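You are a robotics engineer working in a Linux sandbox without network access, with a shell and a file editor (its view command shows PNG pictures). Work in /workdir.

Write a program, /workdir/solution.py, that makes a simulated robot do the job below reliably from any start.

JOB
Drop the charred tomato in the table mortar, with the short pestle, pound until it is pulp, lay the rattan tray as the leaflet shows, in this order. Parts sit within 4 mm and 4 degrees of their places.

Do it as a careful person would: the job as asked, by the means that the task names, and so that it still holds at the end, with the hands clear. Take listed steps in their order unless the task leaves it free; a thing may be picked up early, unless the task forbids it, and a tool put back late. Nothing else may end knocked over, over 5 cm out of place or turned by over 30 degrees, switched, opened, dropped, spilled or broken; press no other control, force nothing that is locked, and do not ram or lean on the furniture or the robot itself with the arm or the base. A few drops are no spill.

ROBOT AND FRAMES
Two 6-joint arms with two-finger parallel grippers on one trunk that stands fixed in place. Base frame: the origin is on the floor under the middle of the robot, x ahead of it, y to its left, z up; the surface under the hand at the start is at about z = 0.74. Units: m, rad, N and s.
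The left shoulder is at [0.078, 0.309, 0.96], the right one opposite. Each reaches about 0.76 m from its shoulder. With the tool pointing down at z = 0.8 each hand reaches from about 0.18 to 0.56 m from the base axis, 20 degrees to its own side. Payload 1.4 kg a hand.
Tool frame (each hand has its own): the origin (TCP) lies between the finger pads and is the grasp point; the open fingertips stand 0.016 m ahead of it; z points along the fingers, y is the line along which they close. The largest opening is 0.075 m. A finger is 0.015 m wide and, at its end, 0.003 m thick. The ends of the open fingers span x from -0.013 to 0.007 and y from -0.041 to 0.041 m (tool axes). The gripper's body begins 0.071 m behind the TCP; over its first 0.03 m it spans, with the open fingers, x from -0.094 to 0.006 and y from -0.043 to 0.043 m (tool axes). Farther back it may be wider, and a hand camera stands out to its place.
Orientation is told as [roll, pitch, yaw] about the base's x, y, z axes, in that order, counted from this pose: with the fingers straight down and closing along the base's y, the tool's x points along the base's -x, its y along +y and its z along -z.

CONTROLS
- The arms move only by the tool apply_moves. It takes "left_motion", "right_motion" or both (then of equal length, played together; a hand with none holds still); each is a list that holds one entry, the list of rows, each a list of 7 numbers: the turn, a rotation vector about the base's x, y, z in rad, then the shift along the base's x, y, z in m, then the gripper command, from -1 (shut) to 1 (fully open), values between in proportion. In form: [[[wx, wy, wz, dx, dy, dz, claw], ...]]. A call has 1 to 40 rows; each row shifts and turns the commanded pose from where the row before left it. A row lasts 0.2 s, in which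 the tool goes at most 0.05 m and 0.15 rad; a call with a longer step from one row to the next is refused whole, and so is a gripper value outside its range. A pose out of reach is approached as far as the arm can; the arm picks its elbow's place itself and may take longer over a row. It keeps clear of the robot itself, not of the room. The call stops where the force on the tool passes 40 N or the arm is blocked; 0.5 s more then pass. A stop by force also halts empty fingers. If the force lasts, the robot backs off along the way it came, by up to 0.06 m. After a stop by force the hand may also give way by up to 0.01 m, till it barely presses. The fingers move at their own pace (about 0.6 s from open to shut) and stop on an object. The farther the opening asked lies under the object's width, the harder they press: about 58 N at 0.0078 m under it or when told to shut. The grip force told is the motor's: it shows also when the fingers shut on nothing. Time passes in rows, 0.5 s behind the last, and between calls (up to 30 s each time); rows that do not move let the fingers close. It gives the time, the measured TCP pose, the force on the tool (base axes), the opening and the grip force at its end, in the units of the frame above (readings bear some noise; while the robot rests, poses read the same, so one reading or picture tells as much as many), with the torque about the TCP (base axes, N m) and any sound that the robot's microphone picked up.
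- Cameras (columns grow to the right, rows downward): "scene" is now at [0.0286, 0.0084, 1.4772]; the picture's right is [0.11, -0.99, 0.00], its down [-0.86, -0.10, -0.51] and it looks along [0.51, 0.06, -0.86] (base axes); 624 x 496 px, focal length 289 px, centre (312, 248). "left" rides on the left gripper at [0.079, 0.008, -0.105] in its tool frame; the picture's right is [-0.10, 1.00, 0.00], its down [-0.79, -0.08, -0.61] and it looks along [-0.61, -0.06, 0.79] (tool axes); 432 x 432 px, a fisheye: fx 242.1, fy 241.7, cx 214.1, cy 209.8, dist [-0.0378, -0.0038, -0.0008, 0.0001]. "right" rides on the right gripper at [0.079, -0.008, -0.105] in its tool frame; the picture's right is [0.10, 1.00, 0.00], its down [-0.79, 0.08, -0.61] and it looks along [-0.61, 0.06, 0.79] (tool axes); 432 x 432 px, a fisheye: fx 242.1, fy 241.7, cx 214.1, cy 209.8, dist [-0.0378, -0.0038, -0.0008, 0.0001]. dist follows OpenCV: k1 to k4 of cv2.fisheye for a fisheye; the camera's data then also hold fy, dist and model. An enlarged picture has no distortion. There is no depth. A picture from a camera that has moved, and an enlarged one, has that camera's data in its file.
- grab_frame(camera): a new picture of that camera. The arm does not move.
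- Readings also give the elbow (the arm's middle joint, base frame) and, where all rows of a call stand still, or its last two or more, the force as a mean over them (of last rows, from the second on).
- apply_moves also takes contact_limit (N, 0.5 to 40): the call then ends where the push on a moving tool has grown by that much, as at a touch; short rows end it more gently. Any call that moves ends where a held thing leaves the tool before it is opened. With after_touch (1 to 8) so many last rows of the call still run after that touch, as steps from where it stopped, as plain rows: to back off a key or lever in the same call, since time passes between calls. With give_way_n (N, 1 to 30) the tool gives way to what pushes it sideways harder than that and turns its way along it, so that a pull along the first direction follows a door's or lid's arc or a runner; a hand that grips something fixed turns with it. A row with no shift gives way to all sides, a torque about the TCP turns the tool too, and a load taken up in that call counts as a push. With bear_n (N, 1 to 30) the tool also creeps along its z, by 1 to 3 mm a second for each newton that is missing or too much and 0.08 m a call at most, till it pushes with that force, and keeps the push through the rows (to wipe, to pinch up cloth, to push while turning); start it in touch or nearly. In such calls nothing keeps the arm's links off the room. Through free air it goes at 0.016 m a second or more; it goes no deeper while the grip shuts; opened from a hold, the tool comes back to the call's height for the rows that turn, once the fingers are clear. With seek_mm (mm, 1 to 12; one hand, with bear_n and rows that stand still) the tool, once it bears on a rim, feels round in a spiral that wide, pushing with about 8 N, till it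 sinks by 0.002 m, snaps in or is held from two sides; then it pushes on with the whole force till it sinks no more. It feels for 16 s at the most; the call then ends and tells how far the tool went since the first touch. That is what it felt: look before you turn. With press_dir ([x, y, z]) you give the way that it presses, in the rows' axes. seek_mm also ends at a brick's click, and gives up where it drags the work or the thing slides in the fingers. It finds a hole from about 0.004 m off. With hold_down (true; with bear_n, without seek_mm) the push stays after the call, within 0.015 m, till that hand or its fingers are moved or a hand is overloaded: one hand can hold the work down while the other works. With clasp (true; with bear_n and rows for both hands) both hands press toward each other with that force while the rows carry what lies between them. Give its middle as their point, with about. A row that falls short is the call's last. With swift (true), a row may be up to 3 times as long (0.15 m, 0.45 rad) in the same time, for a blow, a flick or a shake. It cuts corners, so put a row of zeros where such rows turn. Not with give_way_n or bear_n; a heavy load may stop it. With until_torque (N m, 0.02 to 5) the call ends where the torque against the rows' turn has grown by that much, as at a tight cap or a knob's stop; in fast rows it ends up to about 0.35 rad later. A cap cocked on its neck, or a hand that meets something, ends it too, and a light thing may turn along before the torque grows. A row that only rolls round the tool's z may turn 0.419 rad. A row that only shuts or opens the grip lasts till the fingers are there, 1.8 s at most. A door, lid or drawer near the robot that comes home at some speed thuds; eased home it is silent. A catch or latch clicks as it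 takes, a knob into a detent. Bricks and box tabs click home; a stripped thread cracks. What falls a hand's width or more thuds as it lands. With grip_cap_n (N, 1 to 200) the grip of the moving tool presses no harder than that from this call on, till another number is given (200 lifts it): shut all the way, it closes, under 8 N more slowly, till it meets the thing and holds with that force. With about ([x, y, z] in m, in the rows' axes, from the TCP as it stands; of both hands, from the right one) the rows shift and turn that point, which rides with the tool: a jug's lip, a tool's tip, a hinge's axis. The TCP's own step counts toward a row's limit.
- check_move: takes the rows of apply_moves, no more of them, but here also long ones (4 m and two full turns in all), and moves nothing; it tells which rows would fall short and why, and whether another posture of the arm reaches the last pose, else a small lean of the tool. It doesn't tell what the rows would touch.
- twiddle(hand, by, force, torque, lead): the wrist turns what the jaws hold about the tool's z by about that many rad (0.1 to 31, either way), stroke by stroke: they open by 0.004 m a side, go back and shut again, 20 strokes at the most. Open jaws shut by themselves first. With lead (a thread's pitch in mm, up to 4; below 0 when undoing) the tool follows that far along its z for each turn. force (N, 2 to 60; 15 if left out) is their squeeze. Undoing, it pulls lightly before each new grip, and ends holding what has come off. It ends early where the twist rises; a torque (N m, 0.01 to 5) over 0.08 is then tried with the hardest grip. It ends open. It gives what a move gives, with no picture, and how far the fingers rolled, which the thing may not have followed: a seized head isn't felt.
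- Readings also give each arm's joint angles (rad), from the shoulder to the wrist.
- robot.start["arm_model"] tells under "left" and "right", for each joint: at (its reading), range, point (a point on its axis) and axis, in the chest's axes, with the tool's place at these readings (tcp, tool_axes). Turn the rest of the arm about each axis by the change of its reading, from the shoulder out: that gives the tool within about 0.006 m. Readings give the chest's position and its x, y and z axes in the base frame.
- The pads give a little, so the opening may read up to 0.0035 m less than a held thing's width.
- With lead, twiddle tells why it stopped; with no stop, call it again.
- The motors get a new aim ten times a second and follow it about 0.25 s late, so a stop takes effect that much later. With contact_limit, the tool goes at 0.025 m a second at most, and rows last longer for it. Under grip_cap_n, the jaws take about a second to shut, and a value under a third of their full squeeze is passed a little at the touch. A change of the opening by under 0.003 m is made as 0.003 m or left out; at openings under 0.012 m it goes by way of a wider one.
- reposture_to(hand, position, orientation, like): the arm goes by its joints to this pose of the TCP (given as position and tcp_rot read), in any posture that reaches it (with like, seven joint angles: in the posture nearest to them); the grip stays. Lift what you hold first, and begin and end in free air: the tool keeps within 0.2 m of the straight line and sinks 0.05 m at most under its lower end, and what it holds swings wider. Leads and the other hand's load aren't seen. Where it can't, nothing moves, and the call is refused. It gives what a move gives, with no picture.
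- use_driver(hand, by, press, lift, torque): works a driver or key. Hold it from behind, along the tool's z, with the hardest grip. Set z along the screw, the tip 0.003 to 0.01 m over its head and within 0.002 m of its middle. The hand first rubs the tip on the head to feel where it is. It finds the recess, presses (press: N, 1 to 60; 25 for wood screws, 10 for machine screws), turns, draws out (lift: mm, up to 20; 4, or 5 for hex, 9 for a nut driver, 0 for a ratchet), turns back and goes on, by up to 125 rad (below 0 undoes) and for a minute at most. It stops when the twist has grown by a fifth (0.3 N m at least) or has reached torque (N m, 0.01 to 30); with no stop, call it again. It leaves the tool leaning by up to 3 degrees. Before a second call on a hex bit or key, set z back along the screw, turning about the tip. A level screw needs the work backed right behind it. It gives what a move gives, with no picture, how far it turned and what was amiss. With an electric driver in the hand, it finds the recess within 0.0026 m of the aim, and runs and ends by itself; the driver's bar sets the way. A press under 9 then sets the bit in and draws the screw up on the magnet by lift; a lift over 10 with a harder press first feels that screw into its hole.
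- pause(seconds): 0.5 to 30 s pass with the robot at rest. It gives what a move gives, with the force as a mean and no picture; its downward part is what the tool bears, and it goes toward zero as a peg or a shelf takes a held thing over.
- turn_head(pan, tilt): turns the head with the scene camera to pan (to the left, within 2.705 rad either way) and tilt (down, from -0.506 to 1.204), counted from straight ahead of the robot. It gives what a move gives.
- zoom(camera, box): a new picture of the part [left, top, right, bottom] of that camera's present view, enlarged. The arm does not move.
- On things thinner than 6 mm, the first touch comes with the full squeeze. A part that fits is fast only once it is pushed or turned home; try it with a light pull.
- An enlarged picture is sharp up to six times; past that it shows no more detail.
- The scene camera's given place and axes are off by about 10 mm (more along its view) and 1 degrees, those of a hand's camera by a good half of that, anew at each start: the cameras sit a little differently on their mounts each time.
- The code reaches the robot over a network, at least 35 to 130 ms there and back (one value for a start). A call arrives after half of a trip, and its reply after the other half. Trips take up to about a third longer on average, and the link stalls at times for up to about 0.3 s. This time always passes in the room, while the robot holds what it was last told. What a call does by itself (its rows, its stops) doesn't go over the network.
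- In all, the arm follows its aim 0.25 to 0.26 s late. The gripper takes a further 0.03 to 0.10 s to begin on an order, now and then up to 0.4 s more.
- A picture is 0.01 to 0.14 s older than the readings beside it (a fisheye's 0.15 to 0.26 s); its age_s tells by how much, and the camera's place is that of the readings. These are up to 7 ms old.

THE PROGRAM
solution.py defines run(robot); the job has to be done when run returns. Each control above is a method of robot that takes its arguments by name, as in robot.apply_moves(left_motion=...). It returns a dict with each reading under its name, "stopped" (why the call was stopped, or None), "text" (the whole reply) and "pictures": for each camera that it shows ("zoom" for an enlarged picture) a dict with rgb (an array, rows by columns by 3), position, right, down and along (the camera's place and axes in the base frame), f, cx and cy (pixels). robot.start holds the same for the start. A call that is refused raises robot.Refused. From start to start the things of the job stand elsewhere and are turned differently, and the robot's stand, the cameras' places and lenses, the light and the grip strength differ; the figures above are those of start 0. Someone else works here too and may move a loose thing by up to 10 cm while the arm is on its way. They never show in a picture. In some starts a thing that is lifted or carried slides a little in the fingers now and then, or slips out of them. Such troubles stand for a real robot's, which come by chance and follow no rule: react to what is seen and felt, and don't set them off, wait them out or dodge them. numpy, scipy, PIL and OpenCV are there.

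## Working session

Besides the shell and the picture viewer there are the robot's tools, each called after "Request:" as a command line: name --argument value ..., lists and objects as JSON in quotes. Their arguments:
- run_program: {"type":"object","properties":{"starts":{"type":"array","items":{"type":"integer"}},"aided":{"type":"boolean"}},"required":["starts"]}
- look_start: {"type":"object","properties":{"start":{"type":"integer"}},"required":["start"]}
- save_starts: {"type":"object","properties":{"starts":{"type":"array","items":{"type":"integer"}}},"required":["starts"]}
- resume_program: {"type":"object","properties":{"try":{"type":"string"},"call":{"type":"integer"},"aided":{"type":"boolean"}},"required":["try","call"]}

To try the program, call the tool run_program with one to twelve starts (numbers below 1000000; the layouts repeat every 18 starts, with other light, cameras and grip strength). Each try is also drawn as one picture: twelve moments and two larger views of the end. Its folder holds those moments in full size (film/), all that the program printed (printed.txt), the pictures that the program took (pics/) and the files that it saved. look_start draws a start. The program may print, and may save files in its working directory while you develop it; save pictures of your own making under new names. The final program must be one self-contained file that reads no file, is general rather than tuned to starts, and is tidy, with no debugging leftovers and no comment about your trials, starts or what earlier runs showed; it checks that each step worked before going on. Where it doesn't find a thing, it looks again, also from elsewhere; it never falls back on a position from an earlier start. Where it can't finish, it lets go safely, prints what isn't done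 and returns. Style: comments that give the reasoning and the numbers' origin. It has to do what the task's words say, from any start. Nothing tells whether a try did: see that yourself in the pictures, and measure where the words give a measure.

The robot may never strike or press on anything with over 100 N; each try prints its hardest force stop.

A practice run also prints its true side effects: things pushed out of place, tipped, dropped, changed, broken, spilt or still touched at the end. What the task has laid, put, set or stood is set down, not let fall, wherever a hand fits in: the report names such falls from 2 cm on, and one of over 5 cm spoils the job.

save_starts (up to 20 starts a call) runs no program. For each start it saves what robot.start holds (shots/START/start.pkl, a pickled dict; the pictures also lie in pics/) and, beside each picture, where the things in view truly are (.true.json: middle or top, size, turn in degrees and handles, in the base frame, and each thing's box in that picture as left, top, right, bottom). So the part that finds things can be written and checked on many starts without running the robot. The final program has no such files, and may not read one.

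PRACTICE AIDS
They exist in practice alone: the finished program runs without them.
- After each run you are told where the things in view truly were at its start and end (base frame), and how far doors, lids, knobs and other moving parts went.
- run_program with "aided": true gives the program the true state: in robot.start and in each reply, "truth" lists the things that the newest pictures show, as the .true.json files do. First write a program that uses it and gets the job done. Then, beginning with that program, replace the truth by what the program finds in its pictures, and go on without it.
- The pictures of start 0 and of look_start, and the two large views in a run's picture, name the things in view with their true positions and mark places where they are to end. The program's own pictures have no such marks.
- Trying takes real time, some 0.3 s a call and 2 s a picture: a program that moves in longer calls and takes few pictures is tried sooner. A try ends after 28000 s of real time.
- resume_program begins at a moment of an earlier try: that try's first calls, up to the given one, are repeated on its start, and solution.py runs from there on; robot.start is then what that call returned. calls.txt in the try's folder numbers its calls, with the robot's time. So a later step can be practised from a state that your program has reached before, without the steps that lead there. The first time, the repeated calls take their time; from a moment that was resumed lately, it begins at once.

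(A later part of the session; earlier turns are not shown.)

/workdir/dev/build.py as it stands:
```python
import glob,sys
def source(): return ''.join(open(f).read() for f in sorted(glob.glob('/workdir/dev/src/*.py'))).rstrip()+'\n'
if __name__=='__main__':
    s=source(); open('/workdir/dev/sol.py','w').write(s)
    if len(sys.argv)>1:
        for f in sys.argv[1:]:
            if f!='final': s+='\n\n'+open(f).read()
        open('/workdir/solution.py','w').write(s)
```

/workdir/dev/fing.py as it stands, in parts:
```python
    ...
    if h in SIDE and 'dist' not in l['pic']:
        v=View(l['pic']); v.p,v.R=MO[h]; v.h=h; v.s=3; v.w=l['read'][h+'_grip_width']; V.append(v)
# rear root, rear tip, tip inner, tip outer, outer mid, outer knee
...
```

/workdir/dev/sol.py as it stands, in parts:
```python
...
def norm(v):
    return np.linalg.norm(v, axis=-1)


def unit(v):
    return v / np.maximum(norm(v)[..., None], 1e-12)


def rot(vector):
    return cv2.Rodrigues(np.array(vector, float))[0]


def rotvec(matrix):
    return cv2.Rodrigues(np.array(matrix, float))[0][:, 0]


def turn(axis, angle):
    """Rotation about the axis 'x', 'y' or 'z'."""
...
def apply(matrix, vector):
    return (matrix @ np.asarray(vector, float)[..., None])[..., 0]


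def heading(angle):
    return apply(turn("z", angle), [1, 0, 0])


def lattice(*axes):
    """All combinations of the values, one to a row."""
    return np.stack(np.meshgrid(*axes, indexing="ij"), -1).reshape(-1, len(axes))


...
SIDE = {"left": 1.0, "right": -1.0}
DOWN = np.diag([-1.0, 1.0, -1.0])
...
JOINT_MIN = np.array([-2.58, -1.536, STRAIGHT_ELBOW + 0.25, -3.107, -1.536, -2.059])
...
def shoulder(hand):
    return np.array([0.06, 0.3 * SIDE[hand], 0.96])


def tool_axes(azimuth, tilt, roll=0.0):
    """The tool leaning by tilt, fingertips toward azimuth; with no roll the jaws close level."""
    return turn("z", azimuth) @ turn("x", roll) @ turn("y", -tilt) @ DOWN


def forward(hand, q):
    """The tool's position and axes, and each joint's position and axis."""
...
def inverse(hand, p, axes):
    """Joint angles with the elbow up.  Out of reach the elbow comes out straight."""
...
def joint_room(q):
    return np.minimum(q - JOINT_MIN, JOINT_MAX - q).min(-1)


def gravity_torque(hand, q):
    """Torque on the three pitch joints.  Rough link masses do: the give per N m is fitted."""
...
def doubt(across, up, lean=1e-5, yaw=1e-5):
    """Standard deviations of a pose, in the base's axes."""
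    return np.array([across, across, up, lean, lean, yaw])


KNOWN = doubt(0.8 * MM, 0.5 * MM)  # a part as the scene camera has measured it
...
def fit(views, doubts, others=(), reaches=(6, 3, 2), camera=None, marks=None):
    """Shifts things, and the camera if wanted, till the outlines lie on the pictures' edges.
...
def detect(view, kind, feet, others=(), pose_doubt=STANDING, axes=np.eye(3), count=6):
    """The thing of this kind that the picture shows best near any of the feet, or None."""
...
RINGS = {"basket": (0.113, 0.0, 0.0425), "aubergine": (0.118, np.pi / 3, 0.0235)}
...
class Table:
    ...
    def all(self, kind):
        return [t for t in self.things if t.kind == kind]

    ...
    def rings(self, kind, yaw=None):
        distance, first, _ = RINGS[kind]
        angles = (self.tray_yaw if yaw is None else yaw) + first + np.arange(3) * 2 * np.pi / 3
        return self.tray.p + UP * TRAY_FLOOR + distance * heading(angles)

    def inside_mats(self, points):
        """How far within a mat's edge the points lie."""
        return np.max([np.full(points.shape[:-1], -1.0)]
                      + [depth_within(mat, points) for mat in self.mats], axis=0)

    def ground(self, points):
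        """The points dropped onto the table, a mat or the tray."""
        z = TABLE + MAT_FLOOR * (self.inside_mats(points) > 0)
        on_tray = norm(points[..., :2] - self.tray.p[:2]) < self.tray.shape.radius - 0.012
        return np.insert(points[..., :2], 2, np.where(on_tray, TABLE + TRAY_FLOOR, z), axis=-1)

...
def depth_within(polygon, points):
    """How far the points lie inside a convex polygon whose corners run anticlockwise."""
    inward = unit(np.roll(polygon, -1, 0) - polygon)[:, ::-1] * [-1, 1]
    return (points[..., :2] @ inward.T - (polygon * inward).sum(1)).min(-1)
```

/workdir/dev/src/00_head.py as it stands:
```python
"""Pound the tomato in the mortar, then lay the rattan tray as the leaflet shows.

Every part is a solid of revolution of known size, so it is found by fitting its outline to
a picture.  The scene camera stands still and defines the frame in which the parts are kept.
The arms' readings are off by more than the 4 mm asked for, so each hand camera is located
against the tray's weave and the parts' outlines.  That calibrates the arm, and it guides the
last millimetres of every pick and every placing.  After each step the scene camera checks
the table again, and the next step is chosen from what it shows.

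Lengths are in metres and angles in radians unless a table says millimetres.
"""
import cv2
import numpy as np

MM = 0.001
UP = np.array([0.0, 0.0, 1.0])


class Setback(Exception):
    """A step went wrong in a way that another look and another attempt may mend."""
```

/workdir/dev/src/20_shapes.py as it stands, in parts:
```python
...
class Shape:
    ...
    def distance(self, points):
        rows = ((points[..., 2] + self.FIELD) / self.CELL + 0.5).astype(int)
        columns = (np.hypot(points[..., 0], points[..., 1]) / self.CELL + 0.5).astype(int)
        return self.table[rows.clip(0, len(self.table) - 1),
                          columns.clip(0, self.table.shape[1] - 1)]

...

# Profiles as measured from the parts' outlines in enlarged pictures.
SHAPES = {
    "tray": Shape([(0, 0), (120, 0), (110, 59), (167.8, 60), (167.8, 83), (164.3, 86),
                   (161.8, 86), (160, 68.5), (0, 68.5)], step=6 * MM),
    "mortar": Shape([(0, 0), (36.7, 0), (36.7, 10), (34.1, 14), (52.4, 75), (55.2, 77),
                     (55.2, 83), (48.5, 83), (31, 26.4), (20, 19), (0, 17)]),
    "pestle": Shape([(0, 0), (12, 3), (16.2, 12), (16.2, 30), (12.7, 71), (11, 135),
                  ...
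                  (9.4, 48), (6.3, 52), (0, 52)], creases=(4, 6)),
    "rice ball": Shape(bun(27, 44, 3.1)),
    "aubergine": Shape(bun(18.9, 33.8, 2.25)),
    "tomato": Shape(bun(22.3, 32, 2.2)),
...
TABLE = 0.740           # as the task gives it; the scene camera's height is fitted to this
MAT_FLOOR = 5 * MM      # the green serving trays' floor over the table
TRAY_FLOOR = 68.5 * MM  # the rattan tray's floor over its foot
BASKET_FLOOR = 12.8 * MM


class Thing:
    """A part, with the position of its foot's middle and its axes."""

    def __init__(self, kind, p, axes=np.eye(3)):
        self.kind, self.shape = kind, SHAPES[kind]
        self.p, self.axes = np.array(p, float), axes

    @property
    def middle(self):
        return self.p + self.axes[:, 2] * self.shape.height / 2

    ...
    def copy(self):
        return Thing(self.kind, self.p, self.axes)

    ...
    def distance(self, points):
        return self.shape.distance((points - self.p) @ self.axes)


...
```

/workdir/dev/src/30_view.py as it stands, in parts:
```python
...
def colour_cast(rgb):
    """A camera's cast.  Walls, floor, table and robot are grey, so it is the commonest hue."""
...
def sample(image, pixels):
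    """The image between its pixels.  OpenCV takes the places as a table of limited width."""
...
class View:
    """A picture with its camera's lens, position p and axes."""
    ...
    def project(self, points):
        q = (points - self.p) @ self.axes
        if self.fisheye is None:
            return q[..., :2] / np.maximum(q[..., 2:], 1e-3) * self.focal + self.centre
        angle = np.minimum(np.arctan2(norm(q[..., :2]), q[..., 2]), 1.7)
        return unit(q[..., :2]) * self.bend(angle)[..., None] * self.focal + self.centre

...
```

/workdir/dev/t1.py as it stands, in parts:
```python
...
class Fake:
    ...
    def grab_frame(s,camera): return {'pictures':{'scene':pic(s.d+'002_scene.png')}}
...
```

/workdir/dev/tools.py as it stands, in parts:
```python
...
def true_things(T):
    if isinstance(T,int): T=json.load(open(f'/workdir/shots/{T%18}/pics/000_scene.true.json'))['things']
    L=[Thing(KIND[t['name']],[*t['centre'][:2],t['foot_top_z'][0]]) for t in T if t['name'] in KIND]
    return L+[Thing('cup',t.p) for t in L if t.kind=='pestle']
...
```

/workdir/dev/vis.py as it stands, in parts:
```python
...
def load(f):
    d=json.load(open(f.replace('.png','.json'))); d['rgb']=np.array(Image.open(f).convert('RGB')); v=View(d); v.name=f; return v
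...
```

View /tmp/a.png

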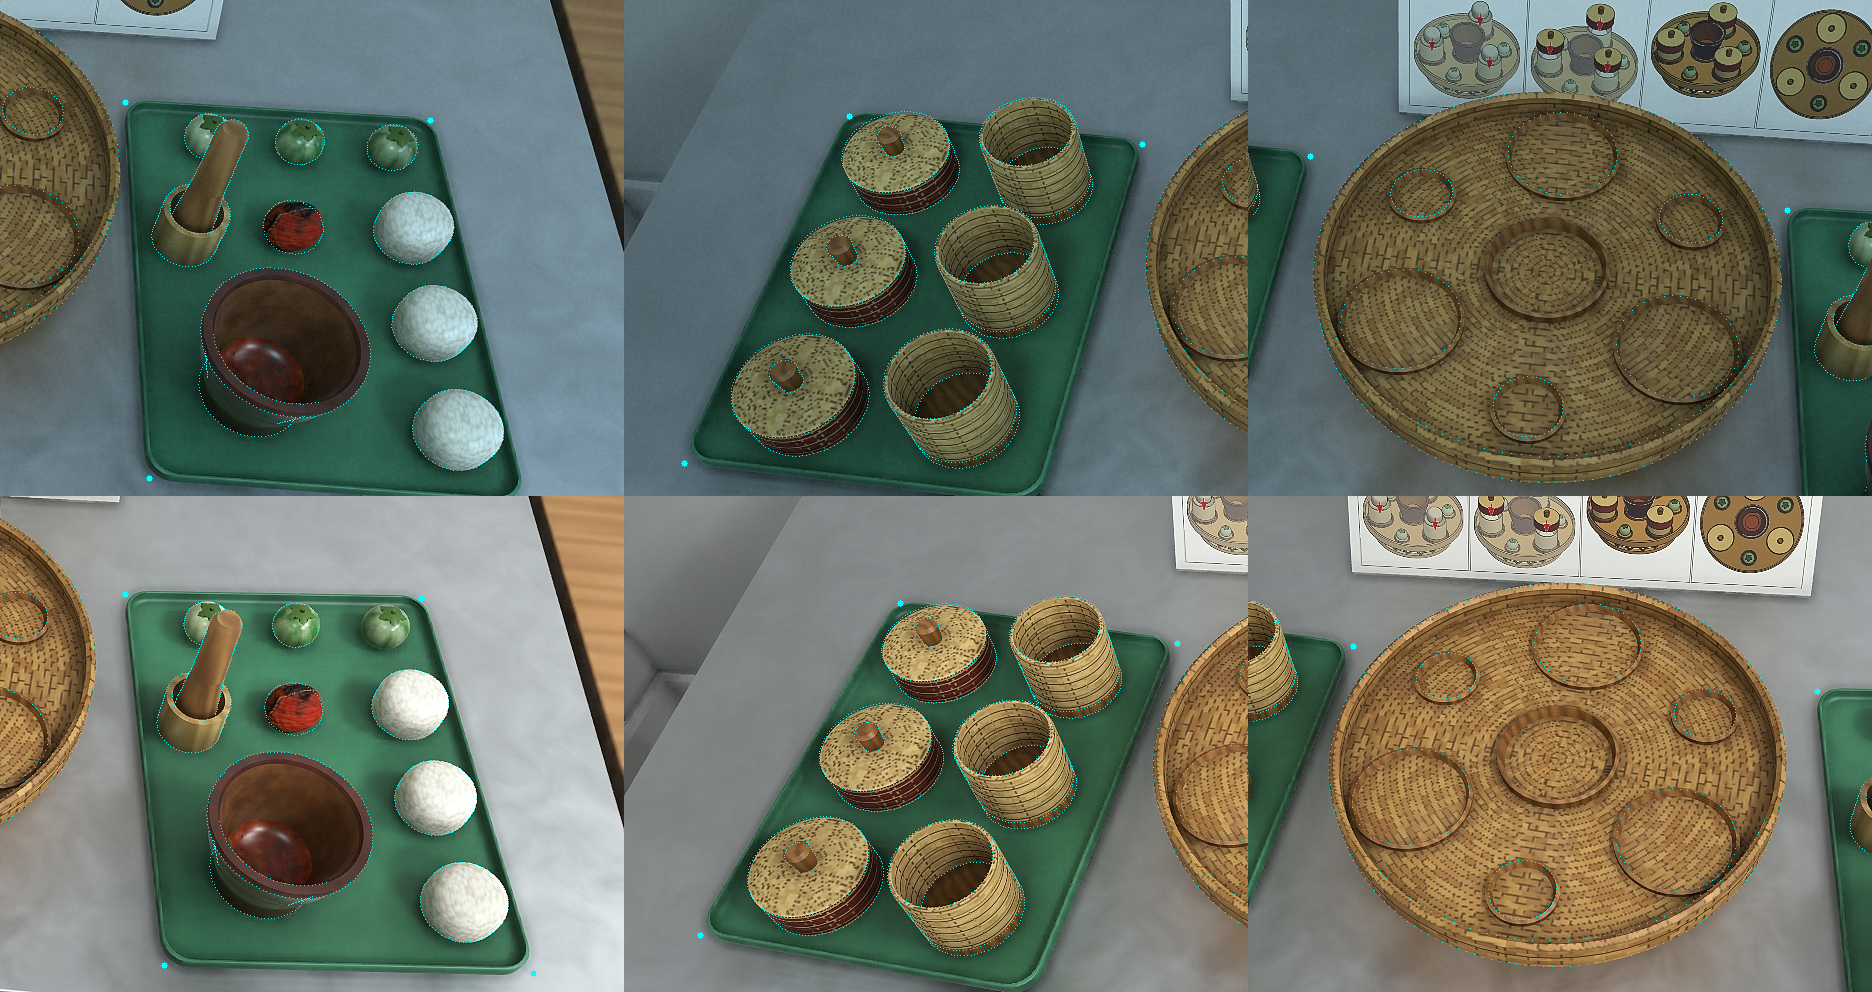

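```bash
cd /workdir/dev/src
sed -i 's/^import numpy as np$/import numpy as np\nfrom scipy.optimize import least_squares/' 00_head.py
cat > 60_gripper.py <<'EOF'
# ---------------------------------------------------------------------------------------------
# The gripper, in the tool frame: from its stated sizes and its outline in the hand camera.
# Tables are in mm, and a finger's y counts from its pad outward.
# ---------------------------------------------------------------------------------------------

FULL_OPENING = 0.075
FINGER_SKYLINE = MM * np.array([(-55.7, 2.5, -40), (-7.4, -0.7, 13.1), (4.2, 0.1, 16.7),
                                (6.3, 3.0, 15.2), (4.8, 3.4, 7.9), (6, 13.7, -30)])
FINGER_HULL = MM * np.array([(7, 0, 14), (7, 4, 14), (2, 0, 17), (2, 4, 17), (-7, 0, 14),
                             (-55, 0, -38), (-80, 0, -72), (7, 0, -72), (7, 21, -72),
                             (3, 19, -35), (-30, 30, -50), (-30, 32, -72), (-10, 32, -90)])
PALM = MM * np.array([-50, 0, -35])  # the camera sees only the gripper's body below this point


def gripper_spheres(opening):
    """Spheres that fill the gripper: centres, radii, and the room that each should be given."""
    spheres = []
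    for z in (14.5, 10, 5, 0, -6, -13, -21, -30, -42, -58):
        radius = np.interp(z, [-45, -30, 8, 16], [22, 13.7, 3.4, 3]) / 2
        back = np.interp(z, [-71, -40, 13], [-85, -56, -7.4])
        y = opening / MM / 2 + radius
        spheres += [(x, side * y, z, radius, 2 + radius / 3) for side in (1, -1)
                    for x in np.linspace(back + radius, 6 - radius, 4)]
    spheres += [(x, y, -87, 18, 7) for x in (-78, -44, -10) for y in (-32, 0, 32)]    # palm
    spheres += [(-44, 0, -125, 34, 7), (-44, 0, -170, 45, 7)]                         # motor, wrist
    spheres += [(15, 0, -135, 15, 7), (50, 0, -128, 15, 7), (88, 0, -117, 25, 7)]     # camera
    spheres = np.array(spheres) * MM
    return spheres[:, :3], spheres[:, 3], spheres[:, 4]


def gaps(points, things):
    """How far each point is from the table and the things."""
    gap = points[..., 2] - TABLE - MAT_FLOOR
    flat = points.reshape(-1, 3)
    low, high = flat.min(0), flat.max(0)
    for thing in things:
        if norm(thing.middle - thing.middle.clip(low, high)) < thing.size + 0.06:
            gap = np.minimum(gap, thing.distance(points))
    return gap


def carried_along(points, p, axes):
    """Points of the tool frame at each of the tool's poses."""
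    return p[..., None, :] + points @ np.swapaxes(axes, -1, -2)


def mask_gripper(view, opening):
    """Strikes the gripper from a view that is posed in the tool frame."""
    for side in (1, -1):
        corners = (FINGER_HULL + [0, opening / 2, 0]) * [1, side, 1]
        hull = cv2.convexHull(np.round(view.project(corners)).astype(np.int32))
        cv2.fillPoly(view.open, [hull], 0)
        cv2.polylines(view.open, [hull], True, 0, 9)
    view.open[int(view.project(PALM)[1]):] = 0


def find_mount(views, opening):
    """Where the camera sits on the tool, from the dark fingers' edges in its pictures.

    The views are posed at the nominal mount.  Their mean blurs away what is behind the fingers.
    """
    view = views[0]
    light = cv2.GaussianBlur(np.mean([v.rgb.max(2) for v in views], 0), (0, 0), 0.6)
    along = np.r_[np.linspace(0.05, 0.95, 14), 1.5, 2.4, 2.5, 2.6, 3.5, np.linspace(4.05, 4.95, 14)]
    sides = np.diff(FINGER_SKYLINE, axis=0)[along.astype(int)]
    points = FINGER_SKYLINE[along.astype(int)] + sides * (along % 1)[:, None] + [0, opening / 2, 0]
    points, sides = np.vstack([points, points * [1, -1, 1]]), np.vstack([sides, sides * [-1, 1, -1]])
    normals = unit(view.project(points + 1e-3 * sides) - view.project(points))[:, ::-1] * [1, -1]

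    slope = np.dstack(np.gradient(cv2.GaussianBlur(np.log(light + 10), (0, 0), 1.5))[::-1])
    shifts = MM * lattice(np.arange(-16, 17), np.arange(-16, 17), np.arange(-33, 34, 3)) @ view.axes.T
    rise = (sample(slope, view.project(points - shifts[:, None])) * normals).sum(2)
    start, axes = view.p, view.axes
    spread = np.array([0.006, 0.006, 0.006, 0.007, 0.007, 0.007])

    def pixels(change):
        view.p, view.axes = start + change[:3], rot(change[3:]) @ axes
        return view.project(points)

    def misfit(change, edges):
        off = ((pixels(change) - edges) * normals).sum(1) / 0.3
        return np.r_[np.sign(off) * np.sqrt(2 * np.log1p(off ** 2 / 2)), change / spread]

    change = np.r_[shifts[rise.clip(-0.02, 0.06).sum(1).argmax()], 0, 0, 0]
    for reach in (5, 3, 2):
        steps, at = np.arange(-reach - 1, reach + 1.01, 0.25), pixels(change)
        levels = sample(light, at[:, None] + normals[:, None] * steps[:, None])
        jump, steps = levels[:, 8:] - levels[:, :-8], steps[4:-4]
        best = steps[(jump / (levels[:, :-8] + 10)).argmax(1)]
        weight = np.maximum(jump, 0) ** 3 * (abs(steps - best[:, None]) < 1.6) + 1e-9
        edges = at + normals * (weight @ steps / weight.sum(1))[:, None]
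        change = least_squares(misfit, change, x_scale=spread, args=(edges,)).x
    pixels(change)
    return view.p, view.axes


EOF
cat > 70_arm.py <<'EOF'
# ---------------------------------------------------------------------------------------------
# An arm: where its tool truly is, and how to get it somewhere
# ---------------------------------------------------------------------------------------------

# What lies between the readings and the true pose: the joints' zeros (6), their give per N m
# (6), shift and tilt of the shoulder (6), shift and turn of the tool (6).  Usual value and spread.
USUAL_ERRORS = np.r_[np.zeros(6), 0, 0.0007, 0.001, 0.003, 0, 0, np.zeros(12)]
ERROR_SPREAD = np.r_[[0.04] * 6, [0.001] * 6, [0.015] * 3, [0.012] * 3, [0.002] * 3, [0.007] * 3]
PLAY = doubt(0.8 * MM, 0.8 * MM, 0.003, 0.003)  # backlash, which no fixed model explains
ROW_SHIFT, ROW_TURN = 0.04, 0.13                # under the limits of 0.05 m and 0.15 rad a row


class Arm:
    def __init__(self, robot, table, hand):
        self.robot, self.table, self.hand = robot, table, hand
        self.reading = robot.start
        self.aim = p, axes = self.read_pose()
        self.opening = FULL_OPENING
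        picture = robot.start["pictures"][hand]
        self.cast = colour_cast(picture["rgb"])
        view = View(picture, self.cast)
        self.mount = (view.p - p) @ axes, axes.T @ view.axes
        self.errors, self.sightings = USUAL_ERRORS, []
        self.leftover = np.zeros(3), np.eye(3)  # of the last sighting, beyond the model
        self.load = self.hold = None            # the thing held, and its pose in the tool frame

    # --- where the tool is ---

    def read(self, name):
        return np.array(self.reading[f"{self.hand}_{name}"])

    def read_pose(self):
        roll, pitch, yaw = self.read("tcp_rot")
        return self.read("position"), turn("z", yaw) @ turn("y", pitch) @ turn("x", roll) @ DOWN

    def joints(self):
        return inverse(self.hand, *self.read_pose())

    def modelled_pose(self, q, errors):
        zeros, give, stand, tool = errors.reshape(4, 6)
        p, axes = forward(self.hand, q + zeros + give * gravity_torque(self.hand, q))[:2]
        p = p + apply(axes, tool[:3]) - shoulder(self.hand)
        return (shoulder(self.hand) + stand[:3] + apply(rot(stand[3:]), p),
                rot(stand[3:]) @ axes @ rot(tool[3:]))

    def pose(self):
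        """The tool's true position and axes."""
        p, axes = self.modelled_pose(self.joints(), self.errors)
        return p + self.leftover[0], self.leftover[1] @ axes

    def solve(self, p, axes):
        """The joint readings at which the tool truly has this pose."""
        zeros, give, stand, tool = self.errors.reshape(4, 6)
        axes = rot(-stand[3:]) @ self.leftover[1].T @ axes @ rot(-tool[3:])
        p = apply(rot(-stand[3:]), p - self.leftover[0] - stand[:3] - shoulder(self.hand))
        q = inverse(self.hand, p + shoulder(self.hand) - apply(axes, tool[:3]), axes) - zeros
        return q - give * gravity_torque(self.hand, q)

    def obstacles(self):
        return [t for t in self.table.things if t is not self.load]

    def take_up(self, thing):
        p, axes = self.pose()
        self.load, self.hold = thing, Thing(thing.kind, (thing.p - p) @ axes, axes.T @ thing.axes)

    def follow_load(self):
        if self.load is not None:
            p, axes = self.pose()
            self.load.p, self.load.axes = p + axes @ self.hold.p, axes @ self.hold.axes

    # --- looking ---

    def picture(self):
        """A hand picture, posed in the tool frame."""
        view = View(self.robot.grab_frame(camera=self.hand)["pictures"][self.hand], self.cast)
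        view.p, view.axes = self.mount
        return view

    def locate(self, view, q, reach):
        """Finds the tool's true pose in its picture, within reach of the expected one."""
        def tool_pose():
            seen = view.axes @ self.mount[1].T
            return view.p - seen @ self.mount[0], seen

        p, axes = self.modelled_pose(q, self.errors)
        p, axes = p + self.leftover[0], self.leftover[1] @ axes
        view.p, view.axes = p + axes @ self.mount[0], axes @ self.mount[1]
        marks = self.table.weave.marks(view, self.table.things, reach)
        if marks is not None:
            fit([view], {}, reaches=(20, 6, 3), camera=(p, doubt(reach, reach, 5 * reach, 5 * reach)),
                marks=marks)
            marks = self.table.weave.marks(view, self.table.things, 3 * MM)
        if marks is None and reach > 0.02:
            return False
        nearby = {t.copy(): KNOWN for t in self.obstacles()
                  if t.kind != "tomato" and norm(t.middle - view.p) < 0.35 + t.size}
        hiding = [t for t in self.table.things if t is self.load or t.kind == "tomato"]
        spread = fit([view], nearby, hiding, (12, 6, 3, 2) if marks is None else (4, 2),
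                     (tool_pose()[0], doubt(3 * MM, 3 * MM, 0.012, 0.012)), marks)
        p, axes = tool_pose()
        # The mortar's weight bends the arm in a way that the model leaves out.
        if self.load is None or self.load.kind != "mortar":
            weight = np.linalg.inv(np.linalg.cholesky(spread + np.diag(PLAY ** 2)))
            self.sightings.append((q, p, axes, weight))
            self.refit()
        modelled = self.modelled_pose(q, self.errors)
        self.leftover = p - modelled[0], axes @ modelled[1].T
        self.follow_load()
        return True

    def refit(self):
        q, seen_p, seen_axes, weights = map(np.array, zip(*self.sightings))

        def misfit(errors):
            p, axes = self.modelled_pose(q, errors)
            twist = np.cross(axes, seen_axes, axis=1).sum(2) / 2
            off = apply(weights, np.hstack([seen_p - p, twist])).ravel()
            return np.r_[off / (1 + (off / 3) ** 2) ** 0.25, (errors - USUAL_ERRORS) / ERROR_SPREAD]

        self.errors = least_squares(misfit, self.errors, x_scale=ERROR_SPREAD, ftol=1e-4).x

    def look(self):
        """Takes a hand picture, and from it the pose of the tool and of what it holds."""
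        view = self.picture()
        mask_gripper(view, self.read("grip_width"))
        if self.load is not None:
            lean = 0.02 if self.load.kind in ROUND else 0.1
            fit([view], {self.hold: doubt(4 * MM, 4 * MM, lean, lean)}, reaches=(14, 8, 4, 3, 2))
            self.follow_load()
        self.locate(view, self.joints(), 0.012)
        return view

    def calibrate(self):
        """Looks at the weave from several sides, high enough for the readings' errors not to matter."""
        tray, shots = self.table.tray.p, []
        toward = np.arctan2(*(tray - shoulder(self.hand))[1::-1])
        for back, swing, tilt in ((0.05, 0, 0.25), (0.09, 0.9, 0.3), (0.12, 0, 0.55), (0.09, -0.7, 0.3)):
            axes = tool_axes(toward + swing, tilt)
            self.travel(self.within_reach(tray + 0.22 * UP - back * heading(toward), axes), axes)
            shots.append((self.picture(), self.joints()))
        self.mount = find_mount([view for view, _ in shots], self.read("grip_width"))
        for view, q in shots:
            view.p, view.axes = self.mount
            mask_gripper(view, self.read("grip_width"))
            self.locate(view, q, 0.05)
        if len(self.sightings) < 3:
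            raise Setback(f"the {self.hand} hand's camera does not find the tray's weave")

    # --- moving ---

    def play(self, rows, **options):
        """Runs rows of (turn, shift) at the present opening."""
        claw = 2 * self.opening / FULL_OPENING - 1
        for first in range(0, len(rows), 40):
            motion = [[*map(float, row), float(claw)] for row in rows[first:first + 40]]
            self.reading = self.robot.apply_moves(**{f"{self.hand}_motion": [motion]}, **options)
            for row in motion:
                self.aim = self.aim[0] + row[3:6], rot(row[:3]) @ self.aim[1]
            self.follow_load()
            # After a stop or a shortfall the robot counts on from where the tool has got to.
            if self.reading["stopped"] or "out of reach" in self.reading["text"]:
                self.aim = self.read_pose()
            if self.reading["stopped"]:
                raise Setback(f"the {self.hand} arm was stopped: {self.reading['stopped']}")

    def follow(self, path, rest=1, **options):
        """Aims the joints along a path, in rows that are short enough."""
        rows, (p, axes) = [], self.aim
        for next_p, next_axes in zip(*forward(self.hand, path)[:2]):
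            step = np.r_[rotvec(next_axes @ axes.T), next_p - p]
            parts = int(max(norm(step[:3]) / 0.148, norm(step[3:]) / 0.049)) + 1
            rows += [step / parts] * parts
            p, axes = next_p, next_axes
        self.play(rows + [np.zeros(6)] * rest, **options)

    def grip(self, opening, rows=3, **options):
        self.opening = opening
        self.play([np.zeros(6)] * rows, **options)

    def within_reach(self, p, axes):
        """The positions, each drawn toward the shoulder as far as the elbow needs."""
        inward = unit((shoulder(self.hand) - p) * [1, 1, 0])
        options = p + np.multiply.outer(np.arange(0, 0.2, 0.002), inward)
        bent = self.solve(options, axes)[..., 2] > JOINT_MIN[2]
        return p + 0.002 * bent.argmax(0)[..., None] * inward

    def route(self, start, goal):
        """Joint path up, across and down, at the lowest height that leaves good room."""
        centres, radii, _ = gripper_spheres(max(self.opening, self.read("grip_width")))
        if self.load is not None:
            skin = self.hold.p + self.hold.shape.skin(200) @ self.hold.axes.T
            centres, radii = np.vstack([centres, skin]), np.r_[radii, np.zeros(len(skin))]
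        best, least = None, np.inf
        lowest = max(start[0][2], goal[0][2])
        for height in np.arange(lowest, max(lowest, 1.06) + MM, 0.015):
            corners = [start] + [(np.r_[p[:2], height], axes) for p, axes in (start, goal)] + [goal]
            legs = [leg(a, b, ROW_SHIFT) for a, b in zip(corners, corners[1:])]
            p, axes = (np.concatenate(part) for part in zip(*legs))
            p = self.within_reach(p, axes)
            path = self.solve(p, axes)
            swept = carried_along(centres, p, axes)
            swept = np.concatenate([swept[1:] * k + swept[:-1] * (1 - k) for k in (1 / 3, 2 / 3, 1)]
                                   + [swept[:1]])
            room = (gaps(swept, self.obstacles()) - radii).min(1)
            cost = (np.maximum(0, 1 - room / 0.03) ** 2).sum() + 10 * height
            if joint_room(path).min() > -0.02 and room.min() > 0 and cost < least:
                best, least = path, cost
        if best is None:
            raise Setback(f"the {self.hand} arm has no clear way")
        return best

    def travel(self, p, axes, **options):
        self.follow(self.route(self.pose(), (p, axes)), rest=2, **options)

    def glide(self, p, axes, pace=0.015, **options):
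        """A straight move, aimed beyond the goal by as much as the joints now trail their aim."""
        trail = inverse(self.hand, *self.aim) - self.joints()
        self.follow(self.solve(*leg(self.pose(), (p, axes), pace)) + trail, **options)

    def settle(self, p, axes, tolerance, point=np.zeros(3)):
        """Nudges the aim till a point of the tool frame is where this pose would have it."""
        for _ in range(8):
            now_p, now_axes = self.pose()
            off = p + axes @ point - now_p - now_axes @ point
            if norm(off[:2]) < tolerance and abs(off[2]) < 2 * tolerance:
                return
            twist = 0.5 * rotvec(axes @ now_axes.T)
            self.play([np.r_[twist, off - np.cross(twist, now_axes @ point)], np.zeros(6)])

    def rest_pose(self):
        """Beside the shoulder, out of the scene camera's view of the table."""
        return np.array([0.22, 0.44 * SIDE[self.hand], 1.04]), DOWN

    def park(self):
        if norm(self.pose()[0] - self.rest_pose()[0]) > 0.04:
            self.travel(*self.rest_pose())


def leg(start, goal, pace):
    """Poses along a straight line, eased at both ends, with steps of at most pace.

    The turn about the vertical goes by the front, as the wrist must, even if that is longer.
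    """
    swing = np.subtract(*[np.arctan2(-axes[0, 1], axes[1, 1]) for _, axes in (goal, start)])
    rest = rotvec(turn("z", -swing) @ goal[1] @ start[1].T)
    steps = max(norm(goal[0] - start[0]) / pace, np.hypot(swing, norm(rest)) / ROW_TURN)
    speeds = np.r_[0.4, np.ones(int(steps + 0.2)), 0.4] if steps > 0.01 else np.ones(1)
    shares = np.cumsum(speeds) / speeds.sum()
    return (start[0] + shares[:, None] * (goal[0] - start[0]),
            np.array([turn("z", s * swing) @ rot(s * rest) @ start[1] for s in shares]))


EOF
cat > 80_handling.py <<'EOF'
# ---------------------------------------------------------------------------------------------
# Picking and placing
# ---------------------------------------------------------------------------------------------

class Grasp:
    """How a part is held.  Given in mm, N and degrees."""

    def __init__(self, height, ahead, width, force, tilt, entry, wall=0, flare=0):
        self.height = height * MM   # of the gripped point over the part's foot
        self.pad = np.array([-3, 0, ahead]) * MM    # where that point lies between the fingers
        self.width = width * MM     # of the part there
        self.force = force
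        self.tilt = np.radians(tilt)    # of the tool, where reach leaves a choice
        self.entry = entry * MM     # depth of the ring or vessel that the part goes into
        self.wall = wall * MM       # vessels too wide for the jaws are held by the wall, this far out
        self.flare = np.radians(flare)  # of that wall
        self.opening = self.width + 18 * MM


# Soft food dents from 7 N on, and the jaws overshoot a light squeeze a little.
GRASPS = {
    "tomato": Grasp(17, 5, 48, 5, 15, entry=66),
    "pestle": Grasp(112, 0, 23, 200, 25, entry=40),
    "mortar": Grasp(68, 0, 10, 200, 22, entry=8, wall=47.1, flare=16.7),
    "aubergine": Grasp(17, 6, 38, 15, 20, entry=5),
    "basket": Grasp(59, -1, 5, 25, 22, entry=5, wall=36.1),
    "rice ball": Grasp(24, 8, 54, 5, 15, entry=55),
    "lid": Grasp(47.5, 6, 19, 30, 20, entry=28),
}
ROUND = ("tomato", "aubergine", "rice ball")
TILTS = np.radians(np.arange(0, 64, 3))
SWINGS = np.radians(np.arange(-96, 97, 6))
HOVER = 0.012   # over the thing or its place, for the look before the last stretch


def stance_cost(arm, p, axes, opening, obstacles, rise):
    """What speaks against each tool pose and the way straight up from it; inf where it won't do."""
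    heights = np.linspace(0, rise, 3)[:, None] * UP
    p, axes = p[..., None, :] + heights, axes[..., None, :, :]
    slack = joint_room(arm.solve(p, axes)).min(-1)
    cost, usable = np.full(slack.shape, np.inf), slack > 0.04
    if usable.any():
        centres, radii, wanted = gripper_spheres(opening)
        swept = carried_along(centres, p[usable], axes[usable])
        room = ((gaps(swept, obstacles) - radii) / wanted).min(1)
        tightest = np.array([room[:, wanted < 6 * MM].min(1), room[:, wanted > 6 * MM].min(1)])
        cost[usable] = np.where(tightest.min(0) > 0.3, (np.maximum(0, 2 - tightest) ** 2).sum(0), np.inf)
    return cost + np.maximum(0, 1 - slack / 0.25) ** 2


def bearing(arm, point):
    return np.arctan2(*(point - shoulder(arm.hand))[1::-1])


def grasp_poses(arm, kind, foot):
    """Tool poses that hold a part standing at foot: by tilt, by side of the wall, by swing."""
    grasp = GRASPS[kind]
    tilt, side, swing = np.meshgrid(TILTS, (1, -1) if grasp.wall else (0,), SWINGS, indexing="ij")
    azimuth = bearing(arm, foot) + swing
    axes = tool_axes(azimuth, tilt, -side * grasp.flare)
    spot = foot + grasp.height * UP + (side * grasp.wall)[..., None] * heading(azimuth + np.pi / 2)
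    return spot - apply(axes, grasp.pad), axes


def pick_rise(kind):
    """From the grip up to where the fingertips are clear of the part."""
    grasp = GRASPS[kind]
    return SHAPES[kind].height - grasp.height + 0.016 - grasp.pad[2] + HOVER


def release_opening(kind):
    """In a basket there is room only to ease the jaws off a rice ball."""
    return GRASPS[kind].width + (3 if kind == "rice ball" else 6 if kind == "tomato" else 12) * MM


def place_costs(arm, kind, p, axes, obstacles):
    """Costs of letting go in these poses, and how far over its seat the part must stay for the
    fingers to fit into the vessel."""
    gaps_left = np.arange(0, 0.04, 0.003) if kind in ("tomato", "rice ball") else np.zeros(1)
    costs = np.array([stance_cost(arm, p + gap * UP, axes, release_opening(kind), obstacles,
                                  GRASPS[kind].entry + HOVER - gap) + (gap / 0.009) ** 2
                      for gap in gaps_left])
    return costs.min(0) + 0.2 * SWINGS ** 2, gaps_left[costs.argmin(0)]


def plan(arm, things, place):
    """The cheapest way to bring one of the things to place: (cost, thing, grasp pose).

    A part has to stand upright at both ends, so the tool has the same tilt at both.
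    """
    kind, best = things[0].kind, (np.inf, None, None)
    grasp = GRASPS[kind]
    around = [t for t in arm.table.things if t not in things or norm(t.p - place) > t.size]
    placing = place_costs(arm, kind, *grasp_poses(arm, kind, place), around)[0].min(2, keepdims=True)
    for thing in things if np.isfinite(placing).any() else ():
        p, axes = grasp_poses(arm, kind, thing.p)
        p, axes = thing.p + (p - thing.p) @ upright(thing.axes[:, 2]), upright(thing.axes[:, 2]).T @ axes
        cost = stance_cost(arm, p, axes, grasp.opening, arm.table.things, pick_rise(kind))
        cost += placing + 0.2 * SWINGS ** 2 + 2 * (TILTS[:, None, None] - grasp.tilt) ** 2
        k = np.unravel_index(cost.argmin(), cost.shape)
        if cost[k] < best[0]:
            best = cost[k], thing, (p[k], axes[k])
    return best


def upright(axis):
    """The least turn that sets this axis vertical."""
    return rot(unit(np.cross(axis, UP)) * np.arccos(np.clip(axis[2], -1, 1)))


def sight(arm, thing):
    """Looks for the thing where it is believed to be, and corrects that belief."""
    view = arm.look()
    near = np.arange(-0.012, 0.0121, 0.002)
    others = [t for t in arm.table.things if t is not thing]
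    seen = detect(view, thing.kind, thing.p + lattice(near, near, [0]), others,
                  doubt(0.01, MM, 0.01), thing.axes, count=2)
    if seen is None:
        raise Setback(f"the {thing.kind} is not where it was")
    thing.p = seen.p


def pick(arm, thing, pose):
    grasp = GRASPS[thing.kind]
    offset, axes = pose[0] - thing.p, pose[1]
    arm.opening = grasp.opening
    arm.travel(pose[0] + pick_rise(thing.kind) * UP, axes)
    sight(arm, thing)
    arm.settle(thing.p + offset + pick_rise(thing.kind) * UP, axes, 2.5 * MM)
    arm.glide(thing.p + offset + MM * UP, axes)
    sight(arm, thing)
    arm.settle(thing.p + offset, axes, 0.8 * MM)
    arm.grip(0, rows=8, grip_cap_n=grasp.force)
    arm.take_up(thing)
    if not 0.4 * grasp.width < arm.read("grip_width") < grasp.width + 6 * MM:
        raise Setback(f"the fingers missed the {thing.kind}")
    p, axes = arm.pose()
    arm.glide(p + pick_rise(thing.kind) * UP, axes)
    arm.look()


def holding_pose(arm, foot, axes):
    """The tool pose nearest to these axes at which the load stands upright at foot."""
    axes = upright(axes @ arm.hold.axes[:, 2]) @ axes
    return foot - axes @ arm.hold.p, axes


def placing_stance(arm, place):
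    """The best tool axes for setting the load down as it now lies in the hand, and the gap left."""
    axes = holding_pose(arm, place, arm.pose()[1])[1]
    axes = turn("z", bearing(arm, place) + SWINGS - np.arctan2(-axes[0, 1], axes[1, 1])) @ axes
    cost, gap = place_costs(arm, arm.load.kind, place - apply(axes, arm.hold.p), axes, arm.obstacles())
    if not np.isfinite(cost.min()):
        raise Setback(f"the {arm.load.kind} cannot be set down as it is held")
    return axes[cost.argmin()], gap[cost.argmin()]


def put(arm, place, vessel=None):
    """Sets the load down at place, which moves along with the vessel if there is one."""
    thing, entry = arm.load, GRASPS[arm.load.kind].entry
    axes, gap = placing_stance(arm, place)
    arm.travel(*holding_pose(arm, place + (entry + HOVER) * UP, axes))
    for attempt in range(4):
        if vessel is None:
            arm.look()
        else:
            place = place - vessel.p
            sight(arm, vessel)
            place = place + vessel.p
        if attempt and norm((thing.p - place)[:2]) < 1.2 * MM:
            break
        gate = holding_pose(arm, place + (entry + 4 * MM) * UP, axes)
        if not attempt:
            arm.glide(*gate)
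        arm.settle(*gate, 0.7 * MM, arm.hold.p)
    seat = holding_pose(arm, place + gap * UP, axes)
    arm.glide(*seat, pace=0.008)
    let_go(arm)
    thing.p, thing.axes = np.r_[thing.p[:2], place[2]], np.eye(3)


def let_go(arm):
    kind = arm.load.kind
    arm.load = arm.hold = None
    arm.grip(max(release_opening(kind), arm.read("grip_width") + 4 * MM), rows=4)
    p, axes = arm.pose()
    arm.glide(arm.within_reach(p + max(pick_rise(kind), GRASPS[kind].entry) * UP, axes), axes)


EOF
cat > 90_job.py <<'EOF'
# ---------------------------------------------------------------------------------------------
# The job
# ---------------------------------------------------------------------------------------------

class Job:
    def __init__(self, robot):
        self.table = Table(robot)
        self.arms = [Arm(robot, self.table, hand) for hand in SIDE]

    def places(self, kind):
        """Where things of this kind belong, each with the vessel that takes it; farthest first."""
        table = self.table
        if kind == "mortar":
            places = [(table.tray.p + TRAY_FLOOR * UP, None)]
        elif kind in RINGS:
            places = [(p, None) for p in table.rings(kind)]
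        else:
            vessel, height = SEATS[kind]
            places = [(t.p + height * UP, t) for t in table.all(vessel)]
        return sorted(places, key=lambda place: -place[0][0])

    def waypoints(self, kind, things, place):
        """Free spots where one arm can leave a thing for the other, the likeliest first."""
        table = self.table
        spots = table.ground(table.tray.p + lattice(np.arange(-0.3, 0.1, 0.015),
                                                    np.arange(-0.45, 0.45, 0.015), [0]))
        # Between the mats there is sure to be table, but a mat's rim is no place to stand.
        between = cv2.convexHull(np.vstack(table.mats).astype(np.float32))[:, 0]
        radius = SHAPES[kind].radius
        free = (depth_within(between, spots) > radius) & (abs(table.inside_mats(spots)) > radius + 0.005)
        for thing in table.things:
            free &= norm((spots - thing.p)[:, :2]) > thing.shape.radius + radius + 0.015
        spots = sorted(spots[free], key=lambda p: max(norm(p - shoulder(hand)) for hand in SIDE))
        chosen = [p for p, _ in self.places(kind) if kind in RINGS and norm(p - place) > 0.01
                  and all(norm(p - t.p) > 0.05 for t in table.all(kind))]
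        for spot in spots:
            if len(chosen) < 6 and all(norm(spot - other) > 0.06 for other in chosen):
                chosen.append(spot)
        return chosen

    def moves(self, things, place, vessel):
        """The moves that bring one of the things to place: one, or two if it has to change hands."""
        options = []
        for arm in self.arms:
            cost, thing, pose = plan(arm, things, place)
            options.append((cost, [(arm, thing, place, vessel)]))
        kind = things[0].kind
        if not np.isfinite(min(cost for cost, _ in options)):
            for spot in self.waypoints(kind, things, place):
                for giver, taker in (self.arms, self.arms[::-1]):
                    cost, thing, _ = plan(giver, things, spot)
                    if thing is not None:
                        origin, thing.p = thing.p, spot
                        cost += plan(taker, [thing], place)[0]
                        thing.p = origin
                        options.append((cost, [(giver, thing, spot, None), (taker, thing, place, vessel)]))
        cost, moves = min(options, key=lambda option: option[0])
        if not np.isfinite(cost):
            raise Setback(f"no arm can bring a {kind} to its place")
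        return moves


EOF
python - <<'EOF'
s=open('20_shapes.py').read()
s=s.replace("BASKET_FLOOR = 12.8 * MM\n",'''# What goes into or onto what, and the height of its foot over that vessel's foot.
SEATS = {"tomato": ("mortar", 19 * MM), "pestle": ("cup", 0.0), "rice ball": ("basket", 12.8 * MM),
         "lid": ("basket", 40 * MM)}
''')
open('20_shapes.py','w').write(s)
EOF
cd ..
cat > t2.py <<'EOF'
from tools import *
class Fake:
    def __init__(s,n): s.start=pickle.load(open(f'../shots/{n}/start.pkl','rb'))
def tilt(R): return round(np.degrees(np.arccos(-R[2,2])))
def mock(n):
    J=Job(Fake(n)); T=J.table; tr=json.load(open(f'../shots/{n}/pics/000_scene.true.json'))['things']; T.things=true_things(n); T.tray=T.all('tray')[0]
    yaw={t['name']:np.radians(t['yaw']+90) for t in tr}; T.tray_yaw=yaw['rattan tray']
    box=np.array([[1,1],[-1,1],[-1,-1],[1,-1]])
    cl=np.mean([t.p for t in T.all('basket')+T.all('lid')],0); cr=T.all('tomato')[0].p+turn('z',yaw['table mortar'])@[-.05,0,0]
    T.mats=[cl[:2]+(box*[.175,.125])@turn('z',yaw['rice basket'])[:2,:2].T,cr[:2]+(box*[.175,.135])@turn('z',yaw['table mortar'])[:2,:2].T]
    return J
if __name__=='__main__':
  for n in map(int,sys.argv[1:]):
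    J=mock(n); T=J.table; out=[]; t0=time.time()
    for kind in ('tomato','mortar','aubergine','basket','rice ball','lid'):
        todo=T.all(kind); out.append('|')
        for place,vessel in J.places(kind):
            try:
                for arm,thing,pl,v in J.moves(todo,place,vessel):
                    c,_,pose=plan(arm,[thing],pl); up=(pose[0]+pick_rise(kind)*UP,pose[1]); arm.opening=GRASPS[kind].opening; arm.reading=dict(arm.reading); arm.reading[arm.hand+'_grip_width']=GRASPS[kind].width
                    arm.route(arm.rest_pose(),up); arm.pose=lambda:pose; arm.take_up(thing); arm.opening=0
                    ax,gap=placing_stance(arm,pl); h=holding_pose(arm,pl+(GRASPS[kind].entry+HOVER)*UP,ax); arm.route(up,h); arm.load=None; thing.p=pl
                    out.append(f"{arm.hand[0].upper()}{tilt(ax)}:{c:.0f}"+(f"g{gap*1000:.0f}" if gap else '')+(f'>({pl[2]:.3f})' if pl is not place else ''))
                todo.remove(thing)
            except Setback as e:
                out.append('FAIL '+str(e)[-14:]); t=todo.pop(); t.p=place
                for a in J.arms: a.load=None
    print(n,T.tray.p[:2],*out,round(time.time()-t0),flush=True)
EOF
export OMP_NUM_THREADS=1 OPENBLAS_NUM_THREADS=1; python t2.py 0 1 2 3 4 5 6 7 8 > /tmp/o1 2>&1 & sleep 2; python t2.py 9 10 11 12 13 14 15 16 17 > /tmp/o2 2>&1; wait; cat /tmp/o1 /tmp/o2
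```

```text
0 [0.54 0.04] | FAIL s no clear way | FAIL s no clear way | FAIL s no clear way FAIL s no clear way FAIL s no clear way | FAIL s no clear way FAIL s no clear way FAIL s no clear way | FAIL s no clear way FAIL s no clear way FAIL s no clear way | FAIL s no clear way FAIL s no clear way FAIL s no clear way 31
1 [0.48 0.04] | FAIL s no clear way | FAIL s no clear way | FAIL s no clear way FAIL s no clear way FAIL s no clear way | FAIL s no clear way FAIL s no clear way FAIL s no clear way | FAIL s no clear way FAIL s no clear way FAIL s no clear way | FAIL s no clear way FAIL s no clear way FAIL s no clear way 17
2 [0.52 0.04] | FAIL s no clear way | FAIL s no clear way | FAIL s no clear way FAIL s no clear way FAIL s no clear way | FAIL s no clear way FAIL s no clear way FAIL s no clear way | FAIL s no clear way FAIL s no clear way FAIL s no clear way | FAIL s no clear way FAIL s no clear way FAIL s no clear way 19
3 [0.41 0.09] | FAIL s no clear way | FAIL s no clear way | FAIL s no clear way FAIL s no clear way FAIL s no clear way | FAIL s no clear way FAIL s no clear way FAIL s no clear way | FAIL s no clear way FAIL s no clear way FAIL s no clear way | FAIL s no clear way FAIL s no clear way FAIL s no clear way 24
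4 [0.47 0.05] | FAIL s no clear way | FAIL s no clear way | FAIL s no clear way FAIL s no clear way FAIL s no clear way | FAIL s no clear way FAIL s no clear way FAIL s no clear way | FAIL s no clear way FAIL s no clear way FAIL s no clear way | FAIL s no clear way FAIL s no clear way FAIL s no clear way 21
5 [0.48 0.05] | FAIL s no clear way | FAIL s no clear way | FAIL s no clear way FAIL s no clear way FAIL s no clear way | FAIL s no clear way FAIL s no clear way FAIL s no clear way | FAIL s no clear way FAIL s no clear way FAIL s no clear way | FAIL s no clear way FAIL s no clear way FAIL s no clear way 22
6 [0.52 0.09] | FAIL s no clear way | FAIL s no clear way | FAIL s no clear way FAIL s no clear way FAIL s no clear way | FAIL s no clear way FAIL s no clear way FAIL s no clear way | FAIL s no clear way FAIL s no clear way FAIL s no clear way | FAIL s no clear way FAIL s no clear way FAIL s no clear way 34
7 [0.48 0.  ] | FAIL s no clear way | FAIL s no clear way | FAIL s no clear way FAIL s no clear way FAIL s no clear way | FAIL s no clear way FAIL s no clear way FAIL s no clear way | FAIL s no clear way FAIL s no clear way FAIL s no clear way | FAIL s no clear way FAIL s no clear way FAIL s no clear way 19
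8 [0.44 0.05] | FAIL s no clear way | FAIL s no clear way | FAIL s no clear way FAIL s no clear way FAIL s no clear way | FAIL s no clear way FAIL s no clear way FAIL s no clear way | FAIL s no clear way FAIL s no clear way FAIL s no clear way | FAIL s no clear way FAIL s no clear way FAIL s no clear way 21
9 [0.49 0.04] | FAIL s no clear way | FAIL s no clear way | FAIL s no clear way FAIL s no clear way FAIL s no clear way | FAIL s no clear way FAIL s no clear way FAIL s no clear way | FAIL s no clear way FAIL s no clear way FAIL s no clear way | FAIL s no clear way FAIL s no clear way FAIL s no clear way 21
10 [0.51 0.05] | FAIL s no clear way | FAIL s no clear way | FAIL s no clear way FAIL s no clear way FAIL s no clear way | FAIL s no clear way FAIL s no clear way FAIL s no clear way | FAIL s no clear way FAIL s no clear way FAIL s no clear way | FAIL s no clear way FAIL s no clear way FAIL s no clear way 15
11 [ 0.53 -0.1 ] | FAIL s no clear way | FAIL s no clear way | FAIL s no clear way FAIL s no clear way FAIL s no clear way | FAIL s no clear way FAIL s no clear way FAIL s no clear way | FAIL s no clear way FAIL s no clear way FAIL s no clear way | FAIL s no clear way FAIL s no clear way FAIL s no clear way 16
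12 [0.53 0.05] | FAIL s no clear way | FAIL s no clear way | FAIL s no clear way FAIL s no clear way FAIL s no clear way | FAIL s no clear way FAIL s no clear way FAIL s no clear way | FAIL s no clear way FAIL s no clear way FAIL s no clear way | FAIL s no clear way FAIL s no clear way FAIL s no clear way 29
13 [0.5 0.1] | FAIL s no clear way | FAIL s no clear way | FAIL s no clear way FAIL s no clear way FAIL s no clear way | FAIL s no clear way FAIL s no clear way FAIL s no clear way | FAIL s no clear way FAIL s no clear way FAIL s no clear way | FAIL s no clear way FAIL s no clear way FAIL s no clear way 25
14 [0.53 0.09] | FAIL s no clear way | FAIL s no clear way | FAIL s no clear way FAIL s no clear way FAIL s no clear way | FAIL s no clear way FAIL s no clear way FAIL s no clear way | FAIL s no clear way FAIL s no clear way FAIL s no clear way | FAIL s no clear way FAIL s no clear way FAIL s no clear way 32
15 [0.48 0.1 ] | FAIL s no clear way | FAIL s no clear way | FAIL s no clear way FAIL s no clear way FAIL s no clear way | FAIL s no clear way FAIL s no clear way FAIL s no clear way | FAIL s no clear way FAIL s no clear way FAIL s no clear way | FAIL s no clear way FAIL s no clear way FAIL s no clear way 23
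16 [0.48 0.  ] | FAIL s no clear way | FAIL s no clear way | FAIL s no clear way FAIL s no clear way FAIL s no clear way | FAIL s no clear way FAIL s no clear way FAIL s no clear way | FAIL s no clear way FAIL s no clear way FAIL s no clear way | FAIL s no clear way FAIL s no clear way FAIL s no clear way 17
17 [0.43 0.05] | FAIL s no clear way | FAIL s no clear way | FAIL s no clear way FAIL s no clear way FAIL s no clear way | FAIL s no clear way FAIL s no clear way FAIL s no clear way | FAIL s no clear way FAIL s no clear way FAIL s no clear way | FAIL s no clear way FAIL s no clear way FAIL s no clear way 23
```

```bash
cd /workdir/dev
sed -i 's/return np.array(\[0.22, 0.44 \* SIDE\[self.hand\], 1.04\]), DOWN/return np.array([0.25, 0.46 * SIDE[self.hand], 1.03]), tool_axes(0.4 * SIDE[self.hand], 0.25)/' src/70_arm.py
cat > all2.sh <<'EOF'
export OMP_NUM_THREADS=1 OPENBLAS_NUM_THREADS=1; python t2.py 0 1 2 3 4 5 6 7 8 > /tmp/o1 2>&1 & sleep 2; python t2.py 9 10 11 12 13 14 15 16 17 > /tmp/o2 2>&1; wait; cat /tmp/o1 /tmp/o2
EOF
python t2.py 0 3
```

```text
0 [0.54 0.04] | FAIL s no clear way | R37:1 | R24:0>(0.808) L24:0 R27:0 R24:0 | L45:1 L27:0 L27:0 | R15:0>(0.745) L48:20g36 R39:17g33 FAIL s no clear way | L51:1 FAIL s no clear way L30:0 35
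3 [0.41 0.09] | R15:4g12 | L37:1 | R18:0>(0.745) L18:0 R18:0 R18:0 | L27:0 L27:0 L27:0 | R39:17g33 R30:16g33 R3:14g30 | L21:0 L15:0 FAIL s no clear way 25
```

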